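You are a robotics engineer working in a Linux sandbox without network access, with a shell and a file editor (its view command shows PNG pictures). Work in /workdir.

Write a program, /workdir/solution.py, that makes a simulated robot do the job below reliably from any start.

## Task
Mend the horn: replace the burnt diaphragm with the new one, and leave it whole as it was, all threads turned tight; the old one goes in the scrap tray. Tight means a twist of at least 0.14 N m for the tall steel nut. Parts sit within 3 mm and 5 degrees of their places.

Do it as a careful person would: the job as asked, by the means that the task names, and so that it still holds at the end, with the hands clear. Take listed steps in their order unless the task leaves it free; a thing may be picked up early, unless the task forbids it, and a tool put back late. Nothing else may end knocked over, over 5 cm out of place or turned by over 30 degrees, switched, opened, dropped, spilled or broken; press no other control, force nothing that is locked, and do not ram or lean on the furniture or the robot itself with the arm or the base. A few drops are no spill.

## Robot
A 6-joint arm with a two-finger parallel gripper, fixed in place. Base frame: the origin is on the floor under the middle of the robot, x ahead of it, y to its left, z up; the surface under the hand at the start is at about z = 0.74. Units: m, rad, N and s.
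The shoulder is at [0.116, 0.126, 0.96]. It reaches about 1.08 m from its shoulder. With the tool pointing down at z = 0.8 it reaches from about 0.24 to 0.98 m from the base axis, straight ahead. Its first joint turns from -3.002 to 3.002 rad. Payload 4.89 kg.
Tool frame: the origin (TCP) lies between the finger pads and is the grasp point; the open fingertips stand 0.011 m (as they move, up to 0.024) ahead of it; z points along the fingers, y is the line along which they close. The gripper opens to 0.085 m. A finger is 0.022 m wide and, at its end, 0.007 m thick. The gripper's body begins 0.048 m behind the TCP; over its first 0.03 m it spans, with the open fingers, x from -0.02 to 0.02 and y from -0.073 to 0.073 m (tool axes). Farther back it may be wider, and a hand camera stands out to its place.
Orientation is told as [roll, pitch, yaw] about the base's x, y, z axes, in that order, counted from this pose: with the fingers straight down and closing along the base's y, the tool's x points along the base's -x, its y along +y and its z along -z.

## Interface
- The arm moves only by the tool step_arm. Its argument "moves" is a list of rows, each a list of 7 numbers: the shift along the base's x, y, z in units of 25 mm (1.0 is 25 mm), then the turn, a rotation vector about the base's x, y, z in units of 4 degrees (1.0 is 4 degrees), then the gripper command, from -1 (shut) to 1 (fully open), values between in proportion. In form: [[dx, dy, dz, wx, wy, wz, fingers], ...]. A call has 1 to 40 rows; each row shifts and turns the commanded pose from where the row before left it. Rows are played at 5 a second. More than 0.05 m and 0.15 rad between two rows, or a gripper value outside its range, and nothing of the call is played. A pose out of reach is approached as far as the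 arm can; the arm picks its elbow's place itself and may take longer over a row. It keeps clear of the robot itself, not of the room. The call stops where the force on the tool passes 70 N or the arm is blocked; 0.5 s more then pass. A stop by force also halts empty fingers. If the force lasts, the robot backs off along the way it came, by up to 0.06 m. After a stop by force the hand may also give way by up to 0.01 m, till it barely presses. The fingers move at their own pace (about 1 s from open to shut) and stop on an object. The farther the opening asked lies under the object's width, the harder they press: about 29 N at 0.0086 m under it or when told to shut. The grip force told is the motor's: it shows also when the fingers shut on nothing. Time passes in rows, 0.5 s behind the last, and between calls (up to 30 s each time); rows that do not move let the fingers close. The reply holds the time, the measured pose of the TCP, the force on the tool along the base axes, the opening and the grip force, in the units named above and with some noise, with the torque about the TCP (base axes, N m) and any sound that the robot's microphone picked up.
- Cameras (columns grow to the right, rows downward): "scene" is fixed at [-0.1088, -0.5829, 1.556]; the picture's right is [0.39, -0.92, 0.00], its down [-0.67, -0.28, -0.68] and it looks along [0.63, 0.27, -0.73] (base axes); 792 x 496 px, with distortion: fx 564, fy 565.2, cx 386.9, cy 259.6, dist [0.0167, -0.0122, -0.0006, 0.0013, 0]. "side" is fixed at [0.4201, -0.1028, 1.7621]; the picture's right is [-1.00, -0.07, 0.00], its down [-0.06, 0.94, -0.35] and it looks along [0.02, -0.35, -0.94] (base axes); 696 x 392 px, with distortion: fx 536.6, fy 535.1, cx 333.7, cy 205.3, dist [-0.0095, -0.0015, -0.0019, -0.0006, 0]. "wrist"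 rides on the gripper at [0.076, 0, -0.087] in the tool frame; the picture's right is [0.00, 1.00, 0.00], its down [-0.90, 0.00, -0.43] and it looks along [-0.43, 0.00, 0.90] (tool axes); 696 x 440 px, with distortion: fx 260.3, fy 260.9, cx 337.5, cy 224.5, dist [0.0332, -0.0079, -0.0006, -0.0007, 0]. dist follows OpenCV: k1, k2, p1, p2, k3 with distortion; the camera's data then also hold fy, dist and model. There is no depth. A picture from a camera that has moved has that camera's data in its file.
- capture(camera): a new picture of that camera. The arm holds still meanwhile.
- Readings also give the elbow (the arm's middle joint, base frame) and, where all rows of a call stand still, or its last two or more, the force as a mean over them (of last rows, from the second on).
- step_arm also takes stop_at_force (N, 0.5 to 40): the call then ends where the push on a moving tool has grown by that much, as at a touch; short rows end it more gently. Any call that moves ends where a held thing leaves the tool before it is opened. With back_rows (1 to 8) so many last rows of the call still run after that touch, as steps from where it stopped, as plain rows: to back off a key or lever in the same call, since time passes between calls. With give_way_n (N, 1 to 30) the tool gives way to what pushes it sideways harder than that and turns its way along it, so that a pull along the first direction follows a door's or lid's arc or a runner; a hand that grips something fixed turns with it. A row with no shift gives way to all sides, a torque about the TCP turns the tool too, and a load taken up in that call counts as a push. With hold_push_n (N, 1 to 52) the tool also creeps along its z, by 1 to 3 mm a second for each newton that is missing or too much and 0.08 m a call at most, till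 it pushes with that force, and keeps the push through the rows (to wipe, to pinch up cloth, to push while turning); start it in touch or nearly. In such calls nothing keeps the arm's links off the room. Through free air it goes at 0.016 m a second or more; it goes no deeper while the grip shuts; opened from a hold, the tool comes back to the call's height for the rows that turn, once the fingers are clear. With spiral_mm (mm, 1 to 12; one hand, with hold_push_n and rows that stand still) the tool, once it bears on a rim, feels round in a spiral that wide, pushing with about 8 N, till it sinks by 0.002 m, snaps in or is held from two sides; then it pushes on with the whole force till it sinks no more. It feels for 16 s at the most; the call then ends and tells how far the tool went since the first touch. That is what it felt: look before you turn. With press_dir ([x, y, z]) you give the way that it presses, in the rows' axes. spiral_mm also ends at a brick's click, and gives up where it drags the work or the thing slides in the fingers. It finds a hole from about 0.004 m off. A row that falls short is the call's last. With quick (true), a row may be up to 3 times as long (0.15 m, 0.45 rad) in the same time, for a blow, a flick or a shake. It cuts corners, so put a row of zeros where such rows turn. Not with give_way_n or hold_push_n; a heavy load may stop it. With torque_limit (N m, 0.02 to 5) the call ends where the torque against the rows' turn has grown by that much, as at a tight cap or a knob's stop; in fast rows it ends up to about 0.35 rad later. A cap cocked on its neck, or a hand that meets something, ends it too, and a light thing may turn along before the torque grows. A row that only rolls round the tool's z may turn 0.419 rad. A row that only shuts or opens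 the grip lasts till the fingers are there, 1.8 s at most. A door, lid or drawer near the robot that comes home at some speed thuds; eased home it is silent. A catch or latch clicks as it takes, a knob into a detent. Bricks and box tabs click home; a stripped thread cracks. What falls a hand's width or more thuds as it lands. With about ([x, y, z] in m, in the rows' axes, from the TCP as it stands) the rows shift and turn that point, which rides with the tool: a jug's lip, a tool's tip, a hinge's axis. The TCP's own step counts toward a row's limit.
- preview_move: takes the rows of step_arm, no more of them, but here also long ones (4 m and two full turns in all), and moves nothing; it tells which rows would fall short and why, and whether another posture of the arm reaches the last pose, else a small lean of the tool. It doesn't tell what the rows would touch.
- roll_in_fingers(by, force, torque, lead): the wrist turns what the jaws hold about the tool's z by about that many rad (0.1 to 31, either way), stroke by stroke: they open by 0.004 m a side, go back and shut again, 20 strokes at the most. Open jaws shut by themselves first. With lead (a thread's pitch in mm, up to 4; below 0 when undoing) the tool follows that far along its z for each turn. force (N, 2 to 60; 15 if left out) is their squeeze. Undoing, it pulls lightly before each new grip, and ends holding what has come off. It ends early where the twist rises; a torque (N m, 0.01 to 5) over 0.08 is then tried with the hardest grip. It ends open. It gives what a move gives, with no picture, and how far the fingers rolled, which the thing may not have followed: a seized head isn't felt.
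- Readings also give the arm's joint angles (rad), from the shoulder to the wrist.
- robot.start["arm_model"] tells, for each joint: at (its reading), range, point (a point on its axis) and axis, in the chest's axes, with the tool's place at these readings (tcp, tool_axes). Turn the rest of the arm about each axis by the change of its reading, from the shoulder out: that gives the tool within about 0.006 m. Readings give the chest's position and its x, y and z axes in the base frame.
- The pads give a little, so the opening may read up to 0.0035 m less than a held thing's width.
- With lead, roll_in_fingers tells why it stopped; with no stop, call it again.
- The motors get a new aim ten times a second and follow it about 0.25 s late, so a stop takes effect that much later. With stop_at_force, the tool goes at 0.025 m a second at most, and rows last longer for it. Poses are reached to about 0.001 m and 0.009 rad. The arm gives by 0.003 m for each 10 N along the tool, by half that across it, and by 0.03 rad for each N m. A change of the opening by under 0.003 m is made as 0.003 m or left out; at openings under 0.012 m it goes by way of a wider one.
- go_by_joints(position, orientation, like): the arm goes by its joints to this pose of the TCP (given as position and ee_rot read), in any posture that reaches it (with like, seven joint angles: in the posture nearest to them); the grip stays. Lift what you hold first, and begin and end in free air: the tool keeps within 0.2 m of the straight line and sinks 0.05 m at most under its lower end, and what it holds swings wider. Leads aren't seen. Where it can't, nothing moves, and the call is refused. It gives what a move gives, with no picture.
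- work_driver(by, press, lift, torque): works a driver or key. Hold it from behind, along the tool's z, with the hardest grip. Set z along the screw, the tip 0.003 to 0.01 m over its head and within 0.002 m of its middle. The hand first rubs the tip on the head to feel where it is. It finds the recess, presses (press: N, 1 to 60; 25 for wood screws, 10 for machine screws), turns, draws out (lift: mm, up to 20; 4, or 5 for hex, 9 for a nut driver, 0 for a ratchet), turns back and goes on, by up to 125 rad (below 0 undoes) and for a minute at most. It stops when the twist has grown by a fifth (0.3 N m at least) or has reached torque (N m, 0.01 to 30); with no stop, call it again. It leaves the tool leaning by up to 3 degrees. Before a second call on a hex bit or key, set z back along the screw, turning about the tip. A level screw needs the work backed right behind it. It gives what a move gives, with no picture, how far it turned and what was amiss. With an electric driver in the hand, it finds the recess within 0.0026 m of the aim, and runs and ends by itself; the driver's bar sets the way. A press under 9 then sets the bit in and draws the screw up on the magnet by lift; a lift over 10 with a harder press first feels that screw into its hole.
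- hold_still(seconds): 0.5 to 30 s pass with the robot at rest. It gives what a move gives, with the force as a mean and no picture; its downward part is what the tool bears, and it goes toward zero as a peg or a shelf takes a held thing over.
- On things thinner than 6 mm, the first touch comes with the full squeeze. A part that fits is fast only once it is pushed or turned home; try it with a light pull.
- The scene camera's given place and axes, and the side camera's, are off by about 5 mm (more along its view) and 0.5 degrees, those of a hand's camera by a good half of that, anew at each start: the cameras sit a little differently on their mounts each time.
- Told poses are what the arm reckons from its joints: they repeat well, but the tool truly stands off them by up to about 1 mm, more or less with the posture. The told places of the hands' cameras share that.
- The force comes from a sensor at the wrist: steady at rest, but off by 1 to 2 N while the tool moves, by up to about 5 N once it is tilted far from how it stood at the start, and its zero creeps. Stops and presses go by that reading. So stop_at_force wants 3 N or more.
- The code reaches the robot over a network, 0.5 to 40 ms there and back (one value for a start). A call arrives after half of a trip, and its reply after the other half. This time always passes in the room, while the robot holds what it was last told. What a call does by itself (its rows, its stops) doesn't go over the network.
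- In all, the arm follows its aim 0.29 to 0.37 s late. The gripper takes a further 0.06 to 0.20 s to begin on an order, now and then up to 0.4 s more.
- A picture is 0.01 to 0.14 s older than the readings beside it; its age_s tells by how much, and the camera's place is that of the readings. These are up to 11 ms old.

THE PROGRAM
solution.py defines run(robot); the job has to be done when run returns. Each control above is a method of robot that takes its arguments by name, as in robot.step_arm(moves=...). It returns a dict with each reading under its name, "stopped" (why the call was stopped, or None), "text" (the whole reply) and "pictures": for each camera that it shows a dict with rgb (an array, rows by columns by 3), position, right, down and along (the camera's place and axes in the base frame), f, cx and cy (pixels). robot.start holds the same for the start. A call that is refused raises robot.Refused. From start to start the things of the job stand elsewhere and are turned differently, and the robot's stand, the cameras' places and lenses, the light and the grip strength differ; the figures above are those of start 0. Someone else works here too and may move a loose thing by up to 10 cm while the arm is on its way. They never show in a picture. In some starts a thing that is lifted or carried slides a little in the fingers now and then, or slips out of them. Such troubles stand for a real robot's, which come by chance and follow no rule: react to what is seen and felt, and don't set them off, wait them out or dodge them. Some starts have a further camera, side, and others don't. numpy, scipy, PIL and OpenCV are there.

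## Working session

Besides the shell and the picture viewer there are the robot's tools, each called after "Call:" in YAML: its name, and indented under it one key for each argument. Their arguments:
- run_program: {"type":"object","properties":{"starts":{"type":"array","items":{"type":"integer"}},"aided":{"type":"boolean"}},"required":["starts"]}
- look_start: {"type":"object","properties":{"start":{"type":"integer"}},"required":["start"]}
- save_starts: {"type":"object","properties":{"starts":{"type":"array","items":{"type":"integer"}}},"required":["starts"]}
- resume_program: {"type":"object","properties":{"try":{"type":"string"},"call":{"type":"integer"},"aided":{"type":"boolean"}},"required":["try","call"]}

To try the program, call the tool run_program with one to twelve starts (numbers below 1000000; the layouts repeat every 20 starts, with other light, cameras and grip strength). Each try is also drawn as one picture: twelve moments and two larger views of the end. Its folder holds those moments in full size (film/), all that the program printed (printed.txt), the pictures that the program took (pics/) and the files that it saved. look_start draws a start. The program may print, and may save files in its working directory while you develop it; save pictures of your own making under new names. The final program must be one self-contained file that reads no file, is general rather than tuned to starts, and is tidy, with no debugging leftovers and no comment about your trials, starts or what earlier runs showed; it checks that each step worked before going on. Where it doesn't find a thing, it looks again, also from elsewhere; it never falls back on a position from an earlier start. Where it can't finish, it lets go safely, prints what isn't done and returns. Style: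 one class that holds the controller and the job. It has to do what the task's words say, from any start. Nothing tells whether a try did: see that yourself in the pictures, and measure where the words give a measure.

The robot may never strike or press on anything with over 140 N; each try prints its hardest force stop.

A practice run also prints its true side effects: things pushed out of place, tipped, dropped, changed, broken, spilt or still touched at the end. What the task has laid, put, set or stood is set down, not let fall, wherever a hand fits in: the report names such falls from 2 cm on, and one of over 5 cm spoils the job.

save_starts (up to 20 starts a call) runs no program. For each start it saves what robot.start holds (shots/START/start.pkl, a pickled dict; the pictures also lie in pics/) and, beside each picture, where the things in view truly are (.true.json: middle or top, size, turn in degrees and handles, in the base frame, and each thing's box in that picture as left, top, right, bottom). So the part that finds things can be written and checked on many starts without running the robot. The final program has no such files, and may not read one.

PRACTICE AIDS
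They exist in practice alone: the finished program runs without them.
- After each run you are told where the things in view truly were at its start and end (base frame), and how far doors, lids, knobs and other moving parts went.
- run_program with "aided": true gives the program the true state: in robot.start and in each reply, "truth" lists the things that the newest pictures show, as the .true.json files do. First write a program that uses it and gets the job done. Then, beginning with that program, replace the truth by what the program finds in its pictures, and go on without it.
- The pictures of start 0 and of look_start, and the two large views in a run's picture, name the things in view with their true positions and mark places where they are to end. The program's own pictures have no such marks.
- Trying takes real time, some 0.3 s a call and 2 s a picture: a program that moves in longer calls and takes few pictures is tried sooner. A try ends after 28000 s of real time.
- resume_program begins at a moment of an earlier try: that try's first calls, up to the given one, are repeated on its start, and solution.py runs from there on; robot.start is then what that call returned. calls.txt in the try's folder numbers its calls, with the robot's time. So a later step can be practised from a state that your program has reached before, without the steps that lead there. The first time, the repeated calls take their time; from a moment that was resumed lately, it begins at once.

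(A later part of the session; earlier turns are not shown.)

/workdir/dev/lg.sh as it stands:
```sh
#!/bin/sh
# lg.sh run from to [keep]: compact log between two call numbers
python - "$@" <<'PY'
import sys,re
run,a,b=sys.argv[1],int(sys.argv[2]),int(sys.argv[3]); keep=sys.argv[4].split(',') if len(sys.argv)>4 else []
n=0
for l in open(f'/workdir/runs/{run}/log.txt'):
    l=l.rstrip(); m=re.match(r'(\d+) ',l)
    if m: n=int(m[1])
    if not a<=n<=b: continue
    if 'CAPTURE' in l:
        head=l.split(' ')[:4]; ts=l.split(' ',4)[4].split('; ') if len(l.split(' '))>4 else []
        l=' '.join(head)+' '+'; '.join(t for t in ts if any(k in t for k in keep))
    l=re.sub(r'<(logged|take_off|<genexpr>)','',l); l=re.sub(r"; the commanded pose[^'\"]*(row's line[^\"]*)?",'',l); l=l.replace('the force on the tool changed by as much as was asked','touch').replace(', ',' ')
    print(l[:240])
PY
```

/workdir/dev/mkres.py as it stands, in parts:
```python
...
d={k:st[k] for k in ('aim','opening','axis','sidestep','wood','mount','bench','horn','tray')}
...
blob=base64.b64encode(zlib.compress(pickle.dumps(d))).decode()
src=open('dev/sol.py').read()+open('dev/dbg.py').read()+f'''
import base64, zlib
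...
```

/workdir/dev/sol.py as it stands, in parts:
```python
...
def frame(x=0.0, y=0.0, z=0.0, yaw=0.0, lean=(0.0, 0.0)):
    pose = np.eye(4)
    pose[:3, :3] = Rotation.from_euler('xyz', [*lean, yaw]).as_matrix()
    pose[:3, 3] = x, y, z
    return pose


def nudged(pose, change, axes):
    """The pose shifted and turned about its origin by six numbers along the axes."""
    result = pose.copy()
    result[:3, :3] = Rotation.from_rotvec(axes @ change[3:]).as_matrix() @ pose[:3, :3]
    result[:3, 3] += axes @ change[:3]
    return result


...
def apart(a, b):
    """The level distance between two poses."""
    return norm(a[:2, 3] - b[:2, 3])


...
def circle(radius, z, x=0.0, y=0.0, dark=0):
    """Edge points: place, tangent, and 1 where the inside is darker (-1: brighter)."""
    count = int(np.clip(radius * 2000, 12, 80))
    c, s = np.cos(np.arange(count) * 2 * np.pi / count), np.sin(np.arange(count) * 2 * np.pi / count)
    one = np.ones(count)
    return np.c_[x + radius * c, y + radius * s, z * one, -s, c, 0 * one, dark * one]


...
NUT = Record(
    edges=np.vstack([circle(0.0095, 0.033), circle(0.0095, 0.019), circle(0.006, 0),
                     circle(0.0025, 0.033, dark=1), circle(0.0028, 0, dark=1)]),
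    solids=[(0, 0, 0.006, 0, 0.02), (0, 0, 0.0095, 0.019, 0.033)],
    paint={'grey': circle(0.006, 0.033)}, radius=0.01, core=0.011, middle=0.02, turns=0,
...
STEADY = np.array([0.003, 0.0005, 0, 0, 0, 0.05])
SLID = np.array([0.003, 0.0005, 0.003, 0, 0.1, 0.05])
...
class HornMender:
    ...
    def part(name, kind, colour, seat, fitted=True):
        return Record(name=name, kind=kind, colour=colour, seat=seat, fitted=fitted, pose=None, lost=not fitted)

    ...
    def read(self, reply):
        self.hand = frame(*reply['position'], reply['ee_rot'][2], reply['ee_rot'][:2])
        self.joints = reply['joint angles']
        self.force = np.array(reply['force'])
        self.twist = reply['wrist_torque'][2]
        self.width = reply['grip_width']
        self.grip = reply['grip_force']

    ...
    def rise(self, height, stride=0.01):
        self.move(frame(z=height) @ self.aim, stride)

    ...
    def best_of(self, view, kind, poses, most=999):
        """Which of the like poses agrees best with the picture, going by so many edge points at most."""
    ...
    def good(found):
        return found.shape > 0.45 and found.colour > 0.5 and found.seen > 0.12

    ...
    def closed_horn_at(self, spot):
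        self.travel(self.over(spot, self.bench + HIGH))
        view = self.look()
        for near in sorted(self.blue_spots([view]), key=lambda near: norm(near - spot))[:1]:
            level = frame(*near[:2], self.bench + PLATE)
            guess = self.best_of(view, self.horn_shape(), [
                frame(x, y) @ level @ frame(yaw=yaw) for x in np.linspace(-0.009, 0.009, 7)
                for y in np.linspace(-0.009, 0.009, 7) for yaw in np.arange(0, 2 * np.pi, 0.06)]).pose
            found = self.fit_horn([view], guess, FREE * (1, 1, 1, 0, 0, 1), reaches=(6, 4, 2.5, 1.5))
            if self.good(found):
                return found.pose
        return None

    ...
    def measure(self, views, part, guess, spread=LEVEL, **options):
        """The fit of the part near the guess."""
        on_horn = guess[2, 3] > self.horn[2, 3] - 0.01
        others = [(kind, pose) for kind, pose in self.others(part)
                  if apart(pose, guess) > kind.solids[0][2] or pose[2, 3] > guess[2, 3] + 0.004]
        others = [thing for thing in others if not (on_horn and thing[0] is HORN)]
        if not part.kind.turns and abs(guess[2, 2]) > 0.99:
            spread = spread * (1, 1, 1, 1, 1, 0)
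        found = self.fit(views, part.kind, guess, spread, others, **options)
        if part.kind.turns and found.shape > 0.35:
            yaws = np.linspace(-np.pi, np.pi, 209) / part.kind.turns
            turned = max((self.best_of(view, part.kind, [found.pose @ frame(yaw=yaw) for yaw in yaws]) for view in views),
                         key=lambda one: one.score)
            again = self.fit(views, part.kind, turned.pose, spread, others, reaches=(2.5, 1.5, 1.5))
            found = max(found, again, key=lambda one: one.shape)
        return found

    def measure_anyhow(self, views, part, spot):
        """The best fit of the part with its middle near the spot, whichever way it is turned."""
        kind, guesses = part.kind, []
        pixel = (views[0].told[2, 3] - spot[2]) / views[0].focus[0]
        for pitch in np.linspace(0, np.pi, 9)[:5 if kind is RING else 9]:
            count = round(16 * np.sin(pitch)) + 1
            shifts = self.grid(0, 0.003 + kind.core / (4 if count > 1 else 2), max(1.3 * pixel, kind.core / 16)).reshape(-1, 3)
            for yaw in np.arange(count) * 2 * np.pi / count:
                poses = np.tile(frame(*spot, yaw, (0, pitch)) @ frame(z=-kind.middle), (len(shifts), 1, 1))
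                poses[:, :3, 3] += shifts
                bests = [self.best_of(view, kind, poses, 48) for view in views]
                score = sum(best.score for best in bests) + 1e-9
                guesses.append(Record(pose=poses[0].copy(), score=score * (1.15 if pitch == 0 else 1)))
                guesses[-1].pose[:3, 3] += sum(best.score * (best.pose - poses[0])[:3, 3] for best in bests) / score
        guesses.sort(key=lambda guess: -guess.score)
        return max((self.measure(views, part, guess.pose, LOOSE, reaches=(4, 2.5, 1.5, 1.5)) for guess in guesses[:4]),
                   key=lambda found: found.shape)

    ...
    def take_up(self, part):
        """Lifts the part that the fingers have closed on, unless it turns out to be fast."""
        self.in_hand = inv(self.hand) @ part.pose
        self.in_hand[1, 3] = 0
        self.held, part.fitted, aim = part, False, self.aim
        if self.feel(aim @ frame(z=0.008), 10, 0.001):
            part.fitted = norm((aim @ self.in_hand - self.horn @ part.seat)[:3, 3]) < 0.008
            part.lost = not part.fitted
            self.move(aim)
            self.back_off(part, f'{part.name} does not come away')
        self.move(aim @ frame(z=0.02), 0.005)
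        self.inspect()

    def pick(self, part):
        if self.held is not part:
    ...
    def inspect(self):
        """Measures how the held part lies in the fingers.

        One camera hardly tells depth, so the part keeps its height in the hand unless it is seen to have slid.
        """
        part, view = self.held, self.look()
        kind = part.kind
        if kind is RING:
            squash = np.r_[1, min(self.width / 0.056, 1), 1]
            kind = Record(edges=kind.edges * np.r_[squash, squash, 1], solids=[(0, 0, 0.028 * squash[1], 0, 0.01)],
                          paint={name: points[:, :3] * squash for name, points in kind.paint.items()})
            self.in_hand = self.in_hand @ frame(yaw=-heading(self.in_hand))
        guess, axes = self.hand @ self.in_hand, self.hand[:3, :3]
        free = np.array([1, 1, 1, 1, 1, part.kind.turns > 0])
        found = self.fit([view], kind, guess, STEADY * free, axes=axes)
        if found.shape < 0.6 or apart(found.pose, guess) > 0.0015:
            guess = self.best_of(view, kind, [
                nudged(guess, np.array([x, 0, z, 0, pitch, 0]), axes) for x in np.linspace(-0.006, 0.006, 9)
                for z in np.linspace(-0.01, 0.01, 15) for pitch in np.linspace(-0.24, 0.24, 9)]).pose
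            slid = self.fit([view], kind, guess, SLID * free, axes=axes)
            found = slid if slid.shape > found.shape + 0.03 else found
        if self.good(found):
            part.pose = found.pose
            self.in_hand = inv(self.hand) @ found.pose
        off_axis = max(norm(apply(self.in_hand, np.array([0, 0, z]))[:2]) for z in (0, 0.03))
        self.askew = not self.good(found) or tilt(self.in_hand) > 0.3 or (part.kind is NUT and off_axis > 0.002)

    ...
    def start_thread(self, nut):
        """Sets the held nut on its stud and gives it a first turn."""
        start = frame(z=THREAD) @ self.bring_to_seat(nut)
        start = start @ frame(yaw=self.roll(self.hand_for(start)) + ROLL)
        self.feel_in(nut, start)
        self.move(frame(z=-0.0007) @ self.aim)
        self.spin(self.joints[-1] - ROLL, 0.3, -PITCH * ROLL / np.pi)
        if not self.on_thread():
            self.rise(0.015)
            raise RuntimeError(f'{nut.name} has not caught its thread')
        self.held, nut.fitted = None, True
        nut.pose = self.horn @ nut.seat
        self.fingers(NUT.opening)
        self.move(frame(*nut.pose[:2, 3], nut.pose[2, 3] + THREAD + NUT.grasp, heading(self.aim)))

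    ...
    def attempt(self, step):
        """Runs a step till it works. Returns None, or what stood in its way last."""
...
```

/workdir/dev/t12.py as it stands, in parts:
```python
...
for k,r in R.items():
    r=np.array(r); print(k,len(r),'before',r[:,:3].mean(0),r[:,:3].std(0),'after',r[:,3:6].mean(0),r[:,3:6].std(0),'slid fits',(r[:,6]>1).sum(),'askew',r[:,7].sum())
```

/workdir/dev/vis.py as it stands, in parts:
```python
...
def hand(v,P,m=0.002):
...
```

```bash
cd /workdir && python - <<'E'
s=open('dev/sol.py').read()
s=s.replace("circle(0.0095, 0.033), circle(0.0095, 0.019)","circle(0.0094, 0.033), circle(0.0094, 0.019)").replace("(0, 0, 0.0095, 0.019, 0.033)","(0, 0, 0.0094, 0.019, 0.033)")
old=s[s.index("        guess, axes = self.hand @ self.in_hand, self.hand[:3, :3]\n"):s.index("        if self.good(found):\n            part.pose = found.pose\n            self.in_hand")]
new='''        before, axes = self.hand @ self.in_hand, self.hand[:3, :3]

        def fit(guess, spread):
            found = self.fit([view], kind, guess, spread * (1, 1, 1, 1, 1, kind.turns > 0), axes=axes)
            return self.turned([view], kind, found, spread, 0.3, axes=axes)
        likeliest = self.best_of(view, kind, [
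            nudged(before, np.array([x, 0, z, 0, pitch, 0]), axes) for x in np.linspace(-0.006, 0.006, 9)
            for z in np.linspace(-0.01, 0.01, 15) for pitch in np.linspace(-0.24, 0.24, 9)], 80).pose
        found, slid = fit(before, STEADY), max(fit(before, SLID), fit(likeliest, SLID), key=lambda one: one.shape)
        if slid.shape > found.shape + 0.06 or apart(found.pose, before) > 0.0015:
            found = slid
'''
s=s.replace(old,new)
s=s.replace("""paint={name: points[:, :3] * squash for name, points in kind.paint.items()})""","""paint={name: points[:, :3] * squash for name, points in kind.paint.items()}, turns=0)""")
old=s[s.index("        found = self.fit(views, part.kind, guess, spread, others, **options)\n"):s.index("    def measure_anyhow")]
new='''        found = self.fit(views, part.kind, guess, spread, others, **options)
        return self.turned(views, part.kind, found, spread, np.pi / max(part.kind.turns, 1), others=others)

    def turned(self, views, kind, found, spread, most, **options):
        """The fit, or a better one with the thing turned about its axis by so much at the most."""
        if not kind.turns or found.shape < 0.35:
            return found
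        poses = [found.pose @ frame(yaw=yaw) for yaw in np.arange(-most, most, 0.02)]
        guess = max((self.best_of(view, kind, poses) for view in views), key=lambda one: one.score).pose
        again = self.fit(views, kind, guess, spread, reaches=(2.5, 1.5, 1.5), **options)
        return max(found, again, key=lambda one: one.shape)

'''
s=s.replace(old,new)
s=s.replace("off_axis > 0.002)","off_axis > 0.0025)")
open('dev/sol.py','w').write(s)
E
sed -i "s/'slid fits',(r\[:,6\]>1).sum(),//" dev/t12.py; time python dev/t12.py $(cd runs; ls -d 018_* 017_*)
```

```text
017_start5 254 damping err0 [0.86 0.18 2.7 ] err [0.08 0.27 2.7 ] tilt 0.0 true 1 shapes [0.74 0.78 0.78]  inhand [ -0.72   0.09 -23.1 ]
017_start5 260 damping err0 [ 0.39 -0.04  2.7 ] err [ 0.32 -0.16  2.7 ] tilt 0.1 true 0 shapes [0.7 0.7 0.7]  inhand [ -0.8   -0.05 -23.1 ]
018_start10 483 steel nut err0 [0.57 0.64 2.6 ] err [-0.39  0.39  2.6 ] tilt 0.2 true 0 shapes [0.73 0.76 0.74]  inhand [ -0.95   0.19 -45.4 ]
018_start10 490 steel nut err0 [-1.19  0.41  4.7 ] err [-2.58  0.27  4.7 ] tilt 0.1 true 0 shapes [0.68 0.68 0.68]  inhand [ -2.18   0.12 -45.4 ]
018_start11 285 damping err0 [ 1.21 -0.08  0.11] err [-0.02 -0.37  1.31] tilt 0.6 true 180 shapes [0.68 0.76 0.76]  inhand [ -1.17  -0.29 -21.96]
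018_start11 291 damping err0 [ 0.8  -0.82 -0.38] err [-0.3  -0.38  1.28] tilt 3.9 true 177 shapes [0.71 0.78 0.78]  inhand [ -1.27  -0.08 -21.51]
018_start11 357 damping err0 [-0.   -0.35 -0.6 ] err [ 0.2  -0.88 -0.6 ] tilt 0.0 true 180 shapes [0.77 0.78 0.78]  inhand [  0.09  -0.52 -23.4 ]
018_start11 363 damping err0 [ 0.24 -0.89  0.1 ] err [-0.15 -0.52  0.1 ] tilt 0.1 true 180 shapes [0.76 0.72 0.72]  inhand [ -0.29  -0.16 -23.4 ]
018_start14 256 damping err0 [-0.07 -0.13  2.5 ] err [-1.51  0.06  2.5 ] tilt 0.2 true 1 shapes [0.75 0.77 0.77]  inhand [ -1.56   0.19 -23.1 ]
018_start14 262 damping err0 [-0.96 -0.27  2.9 ] err [-1.32 -0.35  2.9 ] tilt 0.0 true 1 shapes [0.67 0.66 0.66]  inhand [ -1.91   0.05 -23.1 ]
018_start15 116 steel nut err0 [0.93 0.39 1.73] err [1.06 0.85 1.73] tilt 4.9 true 0 shapes [0.57 0.6  0.6 ]  inhand [  0.26   0.46 -45.1 ]
018_start15 122 steel nut err0 [0.59 0.07 1.4 ] err [-0.81  0.25  0.98] tilt 5.5 true 5 shapes [0.6  0.71 0.71] ASKEW inhand [ -2.51   0.62 -45.45]
018_start6 340 damping err0 [-1.06 -0.13  3.  ] err [-1.04 -0.3   3.  ] tilt 0.1 true 0 shapes [0.67 0.73 0.73]  inhand [ -0.83  -0.11 -23.6 ]
018_start6 358 damping err0 [-0.95 -0.05  2.2 ] err [-0.65 -0.02  2.2 ] tilt 0.1 true 2 shapes [0.68 0.72 0.72]  inhand [ -0.35  -0.13 -23.6 ]
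018_start6 633 steel nut err0 [-3.02  0.14  2.87] err [-1.51 -0.26  1.16] tilt 6.5 true 9 shapes [0.51 0.66 0.64] ASKEW inhand [  2.86  -0.4  -46.33]
018_start8 115 steel nut err0 [ 1.32 -0.03  1.5 ] err [0.64 0.49 1.5 ] tilt 3.6 true 0 shapes [0.7  0.7  0.72]  inhand [ -0.44   0.52 -44.9 ]
018_start8 603 steel nut err0 [ 0.52 -0.87  2.67] err [ 0.39 -0.8   0.29] tilt 0.7 true 8 shapes [0.48 0.52 0.51]  inhand [  0.12   0.07 -47.21]
018_start8 628 steel nut err0 [-0.15 -0.7   3.32] err [ 2.76 -1.1   0.54] tilt 14.7 true 9 shapes [0.53 0.65 0.68] ASKEW inhand [  6.22  -0.4  -47.3 ]
018_start8 653 steel nut err0 [-1.32  1.13  1.69] err [-2.47  1.46  1.69] tilt 0.5 true 9 shapes [0.63 0.67 0.66]  inhand [ -1.37   0.33 -44.92]
steel nut 202 before [ 0.28 -0.11  0.54] [0.72 0.52 0.73] after [ 0.19 -0.09  0.48] [0.68 0.5  0.63] askew 3.0
cover 87 before [0.33 0.04 0.18] [0.76 0.43 0.8 ] after [0.43 0.05 0.11] [0.57 0.46 0.64] askew 0.0
damping 79 before [0.13 0.   0.78] [0.65 0.45 0.89] after [0.06 0.05 0.74] [0.65 0.46 0.78] askew 0.0
diaphragm 73 before [ 0.45 -0.14  0.5 ] [0.84 0.52 0.7 ] after [ 0.26 -0.06  0.46] [0.59 0.52 0.65] askew 0.0
real	0m37.954s
user	0m37.908s
sys	0m0.230s
```

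```bash
cd /workdir && python - <<'E'
s=open('dev/sol.py').read()
s=s.replace("""        if slid.shape > found.shape + 0.06 or apart(found.pose, before) > 0.0015:
""","""        sunk = (before - slid.pose)[:3, 3] @ axes[:, 2]
        if slid.shape > found.shape + 0.06 or apart(found.pose, before) > 0.0015 or sunk > 0.002:
""")
s=s.replace("""            self.inspect()
        raise RuntimeError(f'{part.name} does not go into its place')""","""            self.inspect()
        self.askew = True
        raise RuntimeError(f'{part.name} does not go into its place')""")
s=s.replace("""            self.rise(0.015)
            raise RuntimeError(f'{nut.name} has not caught its thread')""","""            self.rise(0.015)
            self.askew = True
            raise RuntimeError(f'{nut.name} has not caught its thread')""")
open('dev/sol.py','w').write(s)
E
python dev/t12.py $(cd runs; ls -d 018_* 017_*) | grep -v damping
cat > dev/e1.py <<'E'
def experiment(d):
    d.attempt(partial(d.screw_on, d.nuts[2]))
    for n in d.nuts: d.attempt(partial(d.check_tight, n))
E
python dev/mkres.py 018_start13 581 dev/e1.py
```

```text
018_start10 483 steel nut err0 [0.57 0.64 2.6 ] err [-0.39  0.39  2.6 ] tilt 0.2 true 0 shapes [0.73 0.76 0.74]  inhand [ -0.95   0.19 -45.4 ]
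018_start15 116 steel nut err0 [0.93 0.39 1.73] err [1.06 0.85 1.73] tilt 4.9 true 0 shapes [0.57 0.6  0.6 ]  inhand [  0.26   0.46 -45.1 ]
018_start15 122 steel nut err0 [0.59 0.07 1.4 ] err [-0.81  0.25  0.98] tilt 5.5 true 5 shapes [0.6  0.71 0.71] ASKEW inhand [ -2.51   0.62 -45.45]
018_start6 633 steel nut err0 [-3.02  0.14  2.87] err [-1.51 -0.26  1.16] tilt 6.5 true 9 shapes [0.51 0.66 0.64] ASKEW inhand [  2.86  -0.4  -46.33]
018_start8 115 steel nut err0 [ 1.32 -0.03  1.5 ] err [0.64 0.49 1.5 ] tilt 3.6 true 0 shapes [0.7  0.7  0.72]  inhand [ -0.44   0.52 -44.9 ]
018_start8 603 steel nut err0 [ 0.52 -0.87  2.67] err [ 0.39 -0.8   0.29] tilt 0.7 true 8 shapes [0.48 0.52 0.51]  inhand [  0.12   0.07 -47.21]
018_start8 628 steel nut err0 [-0.15 -0.7   3.32] err [ 2.76 -1.1   0.54] tilt 14.7 true 9 shapes [0.53 0.65 0.68] ASKEW inhand [  6.22  -0.4  -47.3 ]
018_start8 653 steel nut err0 [-1.32  1.13  1.69] err [-2.47  1.46  1.69] tilt 0.5 true 9 shapes [0.63 0.67 0.66]  inhand [ -1.37   0.33 -44.92]
steel nut 202 before [ 0.28 -0.11  0.54] [0.72 0.52 0.73] after [ 0.19 -0.09  0.47] [0.66 0.5  0.57] askew 3.0
cover 87 before [0.33 0.04 0.18] [0.76 0.43 0.8 ] after [0.44 0.05 0.08] [0.56 0.46 0.62] askew 0.0
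diaphragm 73 before [ 0.45 -0.14  0.5 ] [0.84 0.52 0.7 ] after [ 0.26 -0.06  0.46] [0.59 0.52 0.65] askew 0.0
[27, 40, 43, 102, 162, 222, 245, 268, 291, 317, 343, 449, 514, 581, 686, 687]
```

Call:
resume_program:
  try: "018_start13"
  call: 581
  aided: true

```text
start 13: the program ran to its end; ended at 4762 s after 2103 calls; force stops 0; side effects: none; picture: runs/020_start13/film.png
truly, at the start (base frame, m): new diaphragm middle [0.582, 0.112, 0.773], turned -71.0 degrees; blue rear cover middle [0.584, 0.26, 0.864], turned -90.0 degrees; tall steel nut middle [0.626, 0.26, 0.866], turned -90.0 degrees; tall steel nut middle [0.563, 0.296, 0.866], turned -90.0 degrees; tall steel nut middle [0.563, 0.224, 0.866], turned -90.0 degrees; scrap tray top [0.554, -0.061, 0.744], turned -103.0 degrees; horn body middle [0.584, 0.26, 0.799], turned -90.0 degrees; green spares carton middle [0.582, 0.112, 0.752], turned -96.0 degrees
truly, at the end (base frame, m): new diaphragm middle [0.584, 0.26, 0.851], turned -89.0 degrees; blue rear cover middle [0.584, 0.26, 0.877], turned -105.0 degrees; tall steel nut middle [0.626, 0.261, 0.879], turned -112.0 degrees; tall steel nut middle [0.585, 0.26, 0.912], turned -23.0 degrees; tall steel nut middle [0.463, 0.139, 0.749], turned -79.0 degrees; burnt diaphragm middle [0.556, -0.061, 0.753], turned -112.0 degrees; scrap tray top [0.554, -0.061, 0.744], turned -103.0 degrees; green spares carton middle [0.582, 0.112, 0.752], turned -96.0 degrees; horn body middle [0.584, 0.26, 0.799], turned -90.0 degrees; scrap tray middle [0.554, -0.061, 0.751], turned -103.0 degrees; black thumb nut middle [0.519, -0.208, 0.75], turned -90.0 degrees; black thumb nut middle [0.566, -0.208, 0.75], turned -90.0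 degrees; blue relay middle [0.616, -0.202, 0.753], turned -98.0 degrees; rubber pad middle [0.536, -0.28, 0.762], turned -90.0 degrees; horn tweeter leaflet middle [0.881, 0.047, 0.873], turned -95.0 degrees
Trying again: the horn was not where it had been
Trying again: the horn was not where it had been
Trying again: the horn was not where it had been
Trying again: the horn was not where it had been
Trying again: the horn was not where it had been
Trying again: the horn was not where it had been
Trying again: the horn was not where it had been
Trying again: the horn was not where it had been
Trying again: the horn was not where it had been
Trying again: the horn was not where it had been
Trying again: nut 3 has left the fingers
Trying again: nut 1 could not be made out from close by
Trying again: nut 1 could not be made out from close by
Trying again: nut 1 could not be made out from close by
Trying again: nut 1 could not be made out from close by
Trying again: nut 1 could not be made out from close by
Trying again: nut 1 could not be made out from close by
Trying again: nut 1 could not be made out from close by
Trying again: nut 1 could not be made out from close by
Trying again: nut 1 could not be made out from close by
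Trying again: the hand met something on its way down
Trying again: nut 2 could not be made out from close by
Trying again: nut 2 could not be made out from close by
Trying again: nut 2 could not be made out from close by
Trying again: nut 2 could not be made out from close by
Trying again: nut 2 could not be made out from close by
Trying again: nut 2 could not be made out from close by
Trying again: the hand met something on its way down
Trying again: nut 2 could not be made out from close by
Trying again: nut 2 could not be made out from close by
Trying again: nut 3 is nowhere to be seen
Trying again: nut 3 does not draw tight
Trying again: nut 3 does not draw tight
Trying again: nut 3 does not draw tight
Trying again: nut 3 does not draw tight
Trying again: nut 3 does not draw tight
Trying again: nut 3 does not draw tight
Trying again: nut 3 does not draw tight
Trying again: nut 3 does not draw tight
Trying again: nut 3 does not draw tight
```

```bash
cd /workdir && ls runs/020_start13 | head; sh dev/lg.sh 020_start13 581 680 tallnut,hornody | cut -c1-230 | head -150
```

```text
calls.txt
film
film.png
fits.pkl
log.txt
pics
printed.txt
sights.pkl
solution.py
582 1007.5 move<rise<travel<approach 4 p [0.562 0.296 0.9654] r [-0.005 -0.004 -1.761] q 2.061 F [0.1 -0.9 -0.8] Tz -0.01 w 0.06 0.0
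583 1009.8 move<travel<approach<pick 8 p [0.4334 0.1457 0.9645] r [-0.009 -0.009 -2.395] q 2.426 F [0.6 -0.7 -0.3] Tz 0.01 w 0.06 0.0
584 1016.1 feel<lower<travel<approach 14 p [0.4336 0.1456 0.8251] r [-0.009 -0.009 -2.395] q 2.424 F [0.3 -0.7 -0.3] Tz 0.01 w 0.06 0.0
585 1020.7 move<travel<approach<pick 20 p [0.4334 0.1451 0.8151] r [0.002 0.002 0.029] q 0.0 F [0.4 -1.0 -0.4] Tz 0.0 w 0.06 0.1
586 1021.6 fingers<approach<pick<pick_square 1 p [0.4334 0.1451 0.8151] r [0.002 0.002 0.028] q 0.0 F [0.3 -0.7 -0.5] Tz 0.01 w 0.06 0.2
587 1021.6 CAPTURE approach<pick<pick_square<screw_on tallnut [0.626 0.261 0.879] y-112.0 t0; tallnut [0.414 0.255 0.756] y-127.0 t0; tallnut [0.474 0.108 0.749] y104.0 t90
   FIT steel nut measure<approach<pick BAD shape 0.13 col 0.00 seen 0.78 d [0.29 0.32 0.  ] [0. 0. 0.] tilt 0.0 ERR [-39.72  37.93   7.5 ] yaw 167.7 tilt 90
588 1023.1 fingers<search<approach<pick 1 p [0.4334 0.1451 0.8151] r [0.002 0.002 0.028] q 0.0 F [0.5 -0.8 -0.3] Tz 0.01 w 0.0848 0.1
589 1026.2 move<rise<travel<views_over 12 p [0.4334 0.1455 1.0501] r [0.002 0.002 0.028] q 0.0 F [0.3 -0.7 -0.7] Tz -0.01 w 0.0848 0.0
590 1027.4 move<travel<views_over<sightings 3 p [0.4335 0.1455 1.05] r [0.002 0.002 0.028] q 0.0 F [0.3 -0.7 -0.8] Tz -0.01 w 0.0848 0.1
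591 1028.3 spin<views_around<views_over<sightings 1 p [0.4334 0.1455 1.05] r [0.002 0.002 0.028] q 0.0 F [0.4 -0.5 -0.6] Tz -0.01 w 0.0848 0.1
592 1029.3 views_around<views_over<sightings<sightings 2 p [0.4334 0.1455 1.05] r [0.002 0.002 0.028] q 0.0 F [0.5 -0.5 -0.9] Tz -0.01 w 0.0848 0.1
593 1029.3 CAPTURE views_around<views_over<sightings<sightings tallnut [0.626 0.261 0.879] y-112.0 t0; tallnut [0.414 0.255 0.756] y-127.0 t0; tallnut [0.474 0.108 0.749] y104.0 t90
594 1031.2 spin<views_around<views_over<sightings 6 p [0.4336 0.1457 1.0499] r [0.005 0.002 -2.072] q 2.103 F [0.2 -0.6 -0.5] Tz 0.0 w 0.0848 0.1
595 1032.3 views_around<views_over<sightings<sightings 2 p [0.4339 0.1457 1.0499] r [0.005 0.002 -2.068] q 2.1 F [0.2 -0.5 -0.6] Tz 0.0 w 0.0848 0.2
596 1032.3 CAPTURE views_around<views_over<sightings<sightings tallnut [0.626 0.261 0.879] y-112.0 t0; tallnut [0.414 0.255 0.756] y-127.0 t0; tallnut [0.474 0.108 0.749] y104.0 t90
597 1035.2 spin<views_around<views_over<sightings 11 p [0.4339 0.1455 1.0503] r [0.005 0.004 2.133] q -2.098 F [0.2 -0.7 -0.3] Tz -0.01 w 0.0848 0.2
598 1036.2 views_around<views_over<sightings<sightings 2 p [0.4339 0.1455 1.0503] r [0.005 0.004 2.131] q -2.096 F [0.1 -0.8 -0.4] Tz 0.01 w 0.0848 0.1
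599 1036.2 CAPTURE views_around<views_over<sightings<sightings tallnut [0.626 0.261 0.879] y-112.0 t0; tallnut [0.414 0.255 0.756] y-127.0 t0; tallnut [0.474 0.108 0.749] y104.0 t90
   ANY nut 3 spot [413. 260. 764.] GOOD shape 0.77 col 1.00 seen 0.69 at [415.58 256.41 760.39] tilt 6 true ([0.414 0.255 0.756] 0)
600 1041.1 move<travel<views_over<sightings 16 p [0.4156 0.2567 0.9553] r [-0.002 0.006 0.313] q 0.002 F [0.4 -1.1 -0.2] Tz -0.01 w 0.0848 0.1
601 1043.3 feel<lower<travel<views_over 4 p [0.4151 0.2565 0.9149] r [-0.002 0.005 0.314] q 0.002 F [0.1 -1.2 0.0] Tz 0.01 w 0.0848 0.1
602 1044.2 spin<views_around<views_over<sightings 1 p [0.4151 0.2565 0.915] r [-0.002 0.005 0.314] q 0.002 F [0.2 -1.3 -0.2] Tz 0.01 w 0.0848 0.1
603 1045.2 views_around<views_over<sightings<sightings 2 p [0.4151 0.2565 0.915] r [-0.002 0.005 0.314] q 0.002 F [0.1 -1.3 -0.3] Tz 0.01 w 0.0848 0.0
604 1045.2 CAPTURE views_around<views_over<sightings<sightings tallnut [0.626 0.261 0.879] y-112.0 t0; tallnut [0.414 0.255 0.756] y-127.0 t0; tallnut [0.474 0.108 0.749] y104.0 t90
605 1047.1 spin<views_around<views_over<sightings 6 p [0.415 0.2564 0.915] r [0.002 0.003 -1.779] q 2.093 F [0.0 -1.2 0.0] Tz 0.0 w 0.0848 0.0
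606 1048.2 views_around<views_over<sightings<sightings 2 p [0.415 0.2564 0.915] r [0.002 0.003 -1.779] q 2.093 F [0.1 -1.0 -0.2] Tz 0.0 w 0.0848 0.1
607 1048.2 CAPTURE views_around<views_over<sightings<sightings tallnut [0.626 0.261 0.879] y-112.0 t0; tallnut [0.414 0.255 0.756] y-127.0 t0; tallnut [0.474 0.108 0.749] y104.0 t90
608 1051.1 spin<views_around<views_over<sightings 11 p [0.415 0.2566 0.9148] r [0.007 0.002 2.412] q -2.096 F [0.2 -1.1 -0.2] Tz 0.0 w 0.0848 0.0
609 1052.1 views_around<views_over<sightings<sightings 2 p [0.415 0.2566 0.9149] r [0.007 0.002 2.41] q -2.093 F [0.5 -0.8 -0.1] Tz 0.0 w 0.0848 0.1
610 1052.1 CAPTURE views_around<views_over<sightings<sightings tallnut [0.626 0.261 0.879] y-112.0 t0; tallnut [0.414 0.255 0.756] y-127.0 t0; tallnut [0.474 0.108 0.749] y104.0 t90
   ANY nut 3 spot [416. 253. 772.] GOOD shape 0.76 col 1.00 seen 0.67 at [415.43 254.46 759.74] tilt 8 true ([0.414 0.255 0.756] 0)
611 1054.7 move<rise<travel<approach 4 p [0.4148 0.2566 0.955] r [0.007 0.002 2.419] q -2.101 F [0.3 -1.0 -0.6] Tz -0.01 w 0.06 0.1
612 1058.8 move<travel<approach<pick 17 p [0.4153 0.2547 0.9552] r [0.005 0.0 0.331] q -0.024 F [0.2 -0.9 -0.9] Tz 0.01 w 0.06 0.0
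613 1065.0 feel<lower<travel<approach 14 p [0.4151 0.2544 0.8149] r [0.005 0.002 0.331] q -0.024 F [0.2 -1.0 -0.3] Tz 0.0 w 0.06 0.0
614 1065.9 fingers<approach<pick<pick_square 1 p [0.4151 0.2544 0.815] r [0.005 0.0 0.331] q -0.024 F [0.0 -1.0 -0.4] Tz 0.0 w 0.06 0.1
615 1065.9 CAPTURE approach<pick<pick_square<screw_on tallnut [0.626 0.261 0.879] y-112.0 t0; tallnut [0.414 0.255 0.756] y-127.0 t0; tallnut [0.474 0.108 0.749] y104.0 t90
   FIT steel nut measure<approach<pick GOOD shape 0.67 col 1.00 seen 0.76 d [ 1.6  -0.43  0.  ] [-0. -0. -0.] tilt 0.0 ERR [0.18 0.55 0.5 ] yaw -169.1 tilt 0
616 1067.2 move<approach<pick<pick_square 3 p [0.4137 0.255 0.8131] r [0.005 0.0 0.331] q -0.023 F [0.3 -0.7 -0.4] Tz 0.0 w 0.026 0.0
617 1069.5 feel<approach<pick<pick_square 8 p [0.4141 0.2549 0.7848] r [0.005 0.0 0.331] q -0.023 F [0.1 -0.7 -0.2] Tz 0.01 w 0.026 0.1
618 1070.7 fingers<close_on<pick<pick_square 1 p [0.4141 0.2549 0.7849] r [0.005 0.0 0.331] q -0.023 F [0.2 -0.8 -0.1] Tz 0.01 w 0.0196 42.1
619 1073.0 feel<take_up<pick<pick_square 8 p [0.4141 0.255 0.7931] r [0.005 0.0 0.331] q -0.023 F [0.5 -0.8 -1.1] Tz -0.01 w 0.0196 43.0
620 1074.6 move<take_up<pick<pick_square 5 p [0.4138 0.2549 0.805] r [0.005 0.0 0.331] q -0.023 F [0.2 -1.1 -1.2] Tz -0.02 w 0.0196 42.9
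621 1074.6 CAPTURE inspect<inspect<take_up<pick tallnut [0.626 0.261 0.879] y-112.0 t0; tallnut [0.414 0.255 0.777] y-128.0 t0; tallnut [0.474 0.108 0.749] y104.0 t90
   FIT steel nut fit<inspect<inspect GOOD shape 0.63 col 1.00 seen 0.76 d [ 0.19 -0.23  0.  ] [-0. -0.  0.] tilt 0.0 ERR [-0.08  0.49 -0.4 ] yaw -168.1 tilt 0
   FIT steel nut fit<inspect<inspect GOOD shape 0.63 col 1.00 seen 0.78 d [ 0.4  -0.03  0.16] [ 0.35 -0.35  0.  ] tilt 0.5 ERR [-0.22  0.45 -0.24] yaw -168.1 tilt 0
   FIT steel nut fit<inspect<inspect GOOD shape 0.63 col 1.00 seen 0.78 d [-0.55 -1.01 -2.47] [ 0.3 -0.3  0. ] tilt 0.4 ERR [-0.37  0.41 -0.02] yaw -168.1 tilt 0
   INHAND steel nut true [  0.22  -0.11 -28.  ] yaw -57 tilt 0 before [  0.28   0.08 -28.4 ] after [  0.31   0.38 -28.4 ] yaw 134.9 tilt 0.3
622 1077.0 move<rise<travel<bring_to_seat 8 p [0.4139 0.255 0.9548] r [0.004 0.005 0.331] q -0.021 F [0.3 -0.8 -0.7] Tz -0.01 w 0.0196 42.2
623 1079.3 move<travel<bring_to_seat<start_thread 8 p [0.6236 0.2606 0.9554] r [0.005 0.009 0.003] q 0.208 F [0.1 -1.0 -0.7] Tz 0.0 w 0.0196 43.1
624 1079.3 CAPTURE check_horn<bring_to_seat<start_thread<screw_on tallnut [0.626 0.261 0.879] y-112.0 t0; tallnut [0.624 0.261 0.927] y-146.0 t0; tallnut [0.474 0.108 0.749] y104.0 t90
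   FIT horn body fit_horn<check_horn<bring_to_seat BAD shape 0.42 col 1.00 seen 0.74 d [-1.17  0.2   0.  ] [ 0.    0.   -0.06] tilt 0.0 ERR [-1.3   0.54 -0.  ] yaw 0.1 tilt 0
625 1081.2 move<rise<travel<views_over 6 p [0.6234 0.2605 1.0498] r [0.005 0.009 0.003] q 0.208 F [0.1 -0.7 -0.8] Tz -0.01 w 0.0196 43.0
626 1082.6 move<travel<views_over<refind_horn 4 p [0.5833 0.2598 1.0501] r [0.0 0.003 0.232] q -0.003 F [0.5 -0.4 -1.0] Tz 0.0 w 0.0196 42.8
627 1083.5 spin<views_around<views_over<refind_horn 1 p [0.5834 0.2598 1.05] r [0.0 0.003 0.232] q -0.003 F [0.8 -0.6 -1.0] Tz 0.01 w 0.0196 43.1
628 1084.5 views_around<views_over<refind_horn<check_horn 2 p [0.5834 0.2598 1.05] r [0.0 0.003 0.232] q -0.003 F [0.7 -0.8 -0.7] Tz 0.01 w 0.0196 42.6
629 1084.5 CAPTURE views_around<views_over<refind_horn<check_horn tallnut [0.626 0.261 0.879] y-112.0 t0; tallnut [0.584 0.26 1.022] y-133.0 t0; tallnut [0.474 0.108 0.749] y104.0 t90
630 1086.5 spin<views_around<views_over<refind_horn 6 p [0.5837 0.2601 1.0503] r [0.002 0.004 -1.869] q 2.098 F [0.4 -1.1 -0.6] Tz 0.0 w 0.0196 42.7
631 1087.5 views_around<views_over<refind_horn<check_horn 2 p [0.5838 0.2601 1.0502] r [0.002 0.004 -1.867] q 2.096 F [0.4 -0.9 -0.9] Tz 0.0 w 0.0196 43.1
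632 1087.5 CAPTURE views_around<views_over<refind_horn<check_horn tallnut [0.626 0.261 0.879] y-112.0 t0; tallnut [0.584 0.26 1.022] y106.0 t0; tallnut [0.474 0.108 0.749] y104.0 t90
633 1090.4 spin<views_around<views_over<refind_horn 11 p [0.5835 0.2598 1.0502] r [0.003 0.005 2.323] q -2.091 F [0.1 -0.4 -0.7] Tz 0.0 w 0.0196 43.2
634 1091.5 views_around<views_over<refind_horn<check_horn 2 p [0.5836 0.2599 1.0501] r [0.003 0.005 2.322] q -2.091 F [0.0 -0.8 -0.6] Tz 0.0 w 0.0196 42.9
635 1091.5 CAPTURE views_around<views_over<refind_horn<check_horn tallnut [0.626 0.261 0.879] y-112.0 t0; tallnut [0.584 0.26 1.022] y-14.0 t0; tallnut [0.474 0.108 0.749] y104.0 t90
   FIT horn body fit_horn<refind_horn<check_horn GOOD shape 0.47 col 1.00 seen 0.76 d [-6.06 -1.8   0.  ] [0.   0.   1.22] tilt 0.0 ERR [-0.23  0.66 -0.  ] yaw 0.1 tilt 0
TROUBLE RuntimeError('the horn was not where it had been')
636 1099.6 move<travel<bring_to_seat<start_thread 19 p [0.6231 0.2604 0.9552] r [0.002 0.005 0.005] q 0.209 F [0.4 -0.8 -0.5] Tz 0.02 w 0.0196 43.2
637 1099.6 CAPTURE check_horn<bring_to_seat<start_thread<screw_on tallnut [0.626 0.261 0.879] y-112.0 t0; tallnut [0.623 0.26 0.927] y-147.0 t0; tallnut [0.474 0.108 0.749] y104.0 t90
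   FIT horn body fit_horn<check_horn<bring_to_seat BAD shape 0.42 col 1.00 seen 0.74 d [-1.06 -0.12  0.  ] [ 0.    0.   -0.02] tilt 0.0 ERR [-1.3   0.54 -0.  ] yaw 0.1 tilt 0
638 1101.5 move<rise<travel<views_over 6 p [0.6233 0.2606 1.0497] r [0.002 0.007 0.005] q 0.209 F [0.3 -1.1 -0.9] Tz 0.0 w 0.0196 42.2
639 1103.0 move<travel<views_over<refind_horn 4 p [0.5837 0.2602 1.0502] r [0.004 0.003 0.23] q 0.0 F [0.7 -1.0 -0.6] Tz -0.01 w 0.0196 43.0
640 1103.8 spin<views_around<views_over<refind_horn 1 p [0.5837 0.2602 1.0501] r [0.004 0.003 0.229] q 0.0 F [0.6 -0.9 -0.7] Tz 0.0 w 0.0196 42.7
641 1104.9 views_around<views_over<refind_horn<check_horn 2 p [0.5837 0.2602 1.0501] r [0.004 0.003 0.229] q 0.0 F [0.7 -0.8 -0.6] Tz 0.0 w 0.0196 42.7
642 1104.9 CAPTURE views_around<views_over<refind_horn<check_horn tallnut [0.626 0.261 0.879] y-112.0 t0; tallnut [0.584 0.26 1.022] y-134.0 t0; tallnut [0.474 0.108 0.749] y104.0 t90
643 1106.8 spin<views_around<views_over<refind_horn 6 p [0.5836 0.2602 1.0504] r [0.0 0.004 -1.864] q 2.093 F [0.5 -0.6 -1.1] Tz -0.01 w 0.0196 43.0
644 1107.8 views_around<views_over<refind_horn<check_horn 2 p [0.5836 0.2602 1.0504] r [0.0 0.004 -1.862] q 2.091 F [0.2 -0.6 -0.9] Tz -0.01 w 0.0196 43.1
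645 1107.8 CAPTURE views_around<views_over<refind_horn<check_horn tallnut [0.626 0.261 0.879] y-112.0 t0; tallnut [0.584 0.26 1.022] y106.0 t0; tallnut [0.474 0.108 0.749] y104.0 t90
646 1110.7 spin<views_around<views_over<refind_horn 11 p [0.5839 0.2602 1.0497] r [0.005 0.002 2.325] q -2.093 F [0.3 -0.7 -0.5] Tz 0.01 w 0.0196 42.8
647 1111.8 views_around<views_over<refind_horn<check_horn 2 p [0.5839 0.2603 1.0497] r [0.005 0.002 2.323] q -2.091 F [0.3 -0.4 -0.5] Tz 0.02 w 0.0196 42.9
648 1111.8 CAPTURE views_around<views_over<refind_horn<check_horn tallnut [0.626 0.261 0.879] y-112.0 t0; tallnut [0.584 0.26 1.021] y-14.0 t0; tallnut [0.474 0.108 0.749] y104.0 t90
   FIT horn body fit_horn<refind_horn<check_horn GOOD shape 0.47 col 0.98 seen 0.76 d [ 2.09 -2.07  0.  ] [ 0.    0.   -2.22] tilt 0.0 ERR [-0.06  0.68 -0.  ] yaw 0.1 tilt 0
TROUBLE RuntimeError('the horn was not where it had been')
649 1120.0 move<travel<bring_to_seat<start_thread 19 p [0.6232 0.2603 0.9553] r [0.005 0.005 0.005] q 0.208 F [0.0 -0.7 -0.3] Tz 0.02 w 0.0196 42.8
650 1120.0 CAPTURE check_horn<bring_to_seat<start_thread<screw_on tallnut [0.626 0.261 0.879] y-112.0 t0; tallnut [0.623 0.26 0.927] y-147.0 t0; tallnut [0.474 0.108 0.749] y104.0 t90
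   FIT horn body fit_horn<check_horn<bring_to_seat BAD shape 0.43 col 1.00 seen 0.74 d [-1.26 -0.08  0.  ] [0.   0.   0.04] tilt 0.0 ERR [-1.32  0.6  -0.  ] yaw 0.1 tilt 0
651 1121.9 move<rise<travel<views_over 6 p [0.6234 0.2605 1.0499] r [0.005 0.007 0.007] q 0.208 F [0.4 -0.6 -0.6] Tz 0.01 w 0.0196 42.8
652 1123.4 move<travel<views_over<refind_horn 4 p [0.5837 0.2605 1.0499] r [0.005 0.003 0.232] q -0.005 F [0.6 -0.9 -0.5] Tz 0.01 w 0.0196 43.3
653 1124.2 spin<views_around<views_over<refind_horn 1 p [0.5837 0.2605 1.0498] r [0.005 0.003 0.232] q -0.003 F [0.4 -0.6 -0.5] Tz 0.0 w 0.0196 43.5
654 1125.3 views_around<views_over<refind_horn<check_horn 2 p [0.5837 0.2605 1.0499] r [0.005 0.003 0.232] q -0.003 F [0.6 -0.8 -0.6] Tz 0.0 w 0.0196 42.5
655 1125.3 CAPTURE views_around<views_over<refind_horn<check_horn tallnut [0.626 0.261 0.879] y-112.0 t0; tallnut [0.584 0.261 1.022] y-134.0 t0; tallnut [0.474 0.108 0.749] y104.0 t90
656 1127.2 spin<views_around<views_over<refind_horn 6 p [0.5834 0.2605 1.0499] r [0.003 0.003 -1.873] q 2.101 F [0.5 -0.9 -0.1] Tz 0.0 w 0.0196 42.7
657 1128.2 views_around<views_over<refind_horn<check_horn 2 p [0.5835 0.2605 1.0499] r [0.003 0.003 -1.871] q 2.101 F [0.3 -1.2 -0.2] Tz 0.0 w 0.0196 43.2
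658 1128.2 CAPTURE views_around<views_over<refind_horn<check_horn tallnut [0.626 0.261 0.879] y-112.0 t0; tallnut [0.584 0.26 1.022] y106.0 t0; tallnut [0.474 0.108 0.749] y104.0 t90
659 1131.1 spin<views_around<views_over<refind_horn 11 p [0.5837 0.2606 1.0499] r [0.0 0.002 2.325] q -2.093 F [0.0 -0.9 -0.6] Tz -0.01 w 0.0196 42.8
660 1132.2 views_around<views_over<refind_horn<check_horn 2 p [0.5837 0.2606 1.0499] r [0.002 0.002 2.327] q -2.094 F [0.4 -1.0 -0.4] Tz -0.01 w 0.0196 42.7
661 1132.2 CAPTURE views_around<views_over<refind_horn<check_horn tallnut [0.626 0.261 0.879] y-112.0 t0; tallnut [0.584 0.261 1.022] y-14.0 t0; tallnut [0.474 0.108 0.749] y104.0 t90
   FIT horn body fit_horn<refind_horn<check_horn GOOD shape 0.47 col 1.00 seen 0.76 d [1.99 0.89 0.  ] [0.   0.   1.21] tilt 0.0 ERR [-0.05  0.52 -0.  ] yaw 0.1 tilt 0
TROUBLE RuntimeError('the horn was not where it had been')
662 1140.1 move<travel<bring_to_seat<start_thread 19 p [0.6233 0.2603 0.9544] r [0.005 0.007 0.004] q 0.208 F [0.1 -0.5 -0.2] Tz 0.01 w 0.0196 42.5
663 1140.1 CAPTURE check_horn<bring_to_seat<start_thread<screw_on tallnut [0.626 0.261 0.879] y-112.0 t0; tallnut [0.623 0.26 0.926] y-147.0 t0; tallnut [0.474 0.108 0.749] y104.0 t90
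   FIT horn body fit_horn<check_horn<bring_to_seat BAD shape 0.42 col 1.00 seen 0.74 d [-0.85  0.2   0.  ] [0.   0.   0.04] tilt 0.0 ERR [-0.9   0.73 -0.  ] yaw 0.1 tilt 0
664 1142.0 move<rise<travel<views_over 6 p [0.6235 0.2602 1.0497] r [0.005 0.009 0.005] q 0.208 F [0.1 -0.5 -0.7] Tz 0.01 w 0.0192 43.3
665 1143.5 move<travel<views_over<refind_horn 4 p [0.5838 0.2607 1.0501] r [0.005 0.009 0.23] q -0.002 F [0.1 -1.1 -0.1] Tz 0.02 w 0.0192 43.1
666 1144.3 spin<views_around<views_over<refind_horn 1 p [0.5839 0.2607 1.05] r [0.005 0.009 0.23] q -0.002 F [-0.1 -0.6 -0.4] Tz 0.02 w 0.0192 43.0
667 1145.4 views_around<views_over<refind_horn<check_horn 2 p [0.5839 0.2607 1.05] r [0.005 0.009 0.23] q -0.002 F [0.0 -0.8 -0.4] Tz 0.02 w 0.0192 42.5
668 1145.4 CAPTURE views_around<views_over<refind_horn<check_horn tallnut [0.626 0.261 0.879] y-112.0 t0; tallnut [0.584 0.261 1.022] y-136.0 t1; tallnut [0.474 0.108 0.749] y104.0 t90
669 1147.3 spin<views_around<views_over<refind_horn 6 p [0.5834 0.2606 1.05] r [0.002 0.009 -1.862] q 2.091 F [0.1 -0.5 -0.6] Tz 0.01 w 0.0192 42.9
670 1148.4 views_around<views_over<refind_horn<check_horn 2 p [0.5835 0.2601 1.05] r [0.002 0.009 -1.869] q 2.096 F [-0.4 -0.6 -0.3] Tz 0.0 w 0.0192 42.5
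671 1148.4 CAPTURE views_around<views_over<refind_horn<check_horn tallnut [0.626 0.261 0.879] y-112.0 t0; tallnut [0.584 0.26 1.022] y104.0 t1; tallnut [0.474 0.108 0.749] y104.0 t90
672 1151.4 spin<views_around<views_over<refind_horn 11 p [0.5835 0.2606 1.0501] r [0.004 0.005 2.327] q -2.093 F [0.0 -1.0 -0.6] Tz 0.03 w 0.0192 43.0
673 1152.4 views_around<views_over<refind_horn<check_horn 2 p [0.5836 0.2606 1.05] r [0.004 0.005 2.327] q -2.093 F [0.0 -1.0 -0.7] Tz 0.02 w 0.0192 42.6
674 1152.4 CAPTURE views_around<views_over<refind_horn<check_horn tallnut [0.626 0.261 0.879] y-112.0 t0; tallnut [0.584 0.261 1.022] y-16.0 t0; tallnut [0.474 0.108 0.749] y104.0 t90
   FIT horn body fit_horn<refind_horn<check_horn GOOD shape 0.47 col 1.00 seen 0.76 d [0.96 2.11 0.  ] [0.   0.   1.18] tilt 0.0 ERR [-0.05  0.62 -0.  ] yaw 0.0 tilt 0
TROUBLE RuntimeError('the horn was not where it had been')
675 1160.3 move<travel<bring_to_seat<start_thread 19 p [0.6237 0.2606 0.9548] r [0.007 0.003 0.009] q 0.204 F [-0.2 -0.9 -0.4] Tz 0.01 w 0.0192 43.2
676 1160.3 CAPTURE check_horn<bring_to_seat<start_thread<screw_on tallnut [0.626 0.261 0.879] y-112.0 t0; tallnut [0.624 0.261 0.927] y-149.0 t0; tallnut [0.474 0.108 0.749] y104.0 t90
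   FIT horn body fit_horn<check_horn<bring_to_seat BAD shape 0.42 col 1.00 seen 0.74 d [-0.97 -0.08  0.  ] [0.   0.   0.06] tilt 0.0 ERR [-1.02  0.54 -0.  ] yaw 0.1 tilt 0
677 1162.3 move<rise<travel<views_over 6 p [0.6232 0.2603 1.0498] r [0.007 0.005 0.009] q 0.204 F [-0.2 -0.8 -0.3] Tz 0.0 w 0.0192 42.7
678 1163.7 move<travel<views_over<refind_horn 4 p [0.584 0.2601 1.0498] r [-0.002 0.007 0.235] q -0.003 F [0.1 -0.8 -0.7] Tz -0.02 w 0.0192 42.8
679 1164.6 spin<views_around<views_over<refind_horn 1 p [0.584 0.2601 1.0498] r [-0.002 0.007 0.235] q -0.003 F [0.1 -1.0 -0.5] Tz -0.01 w 0.0192 42.9
680 1165.6 views_around<views_over<refind_horn<check_horn 2 p [0.584 0.2601 1.0498] r [-0.002 0.007 0.235] q -0.003 F [0.1 -1.1 -0.6] Tz -0.01 w 0.0192 42.9
```

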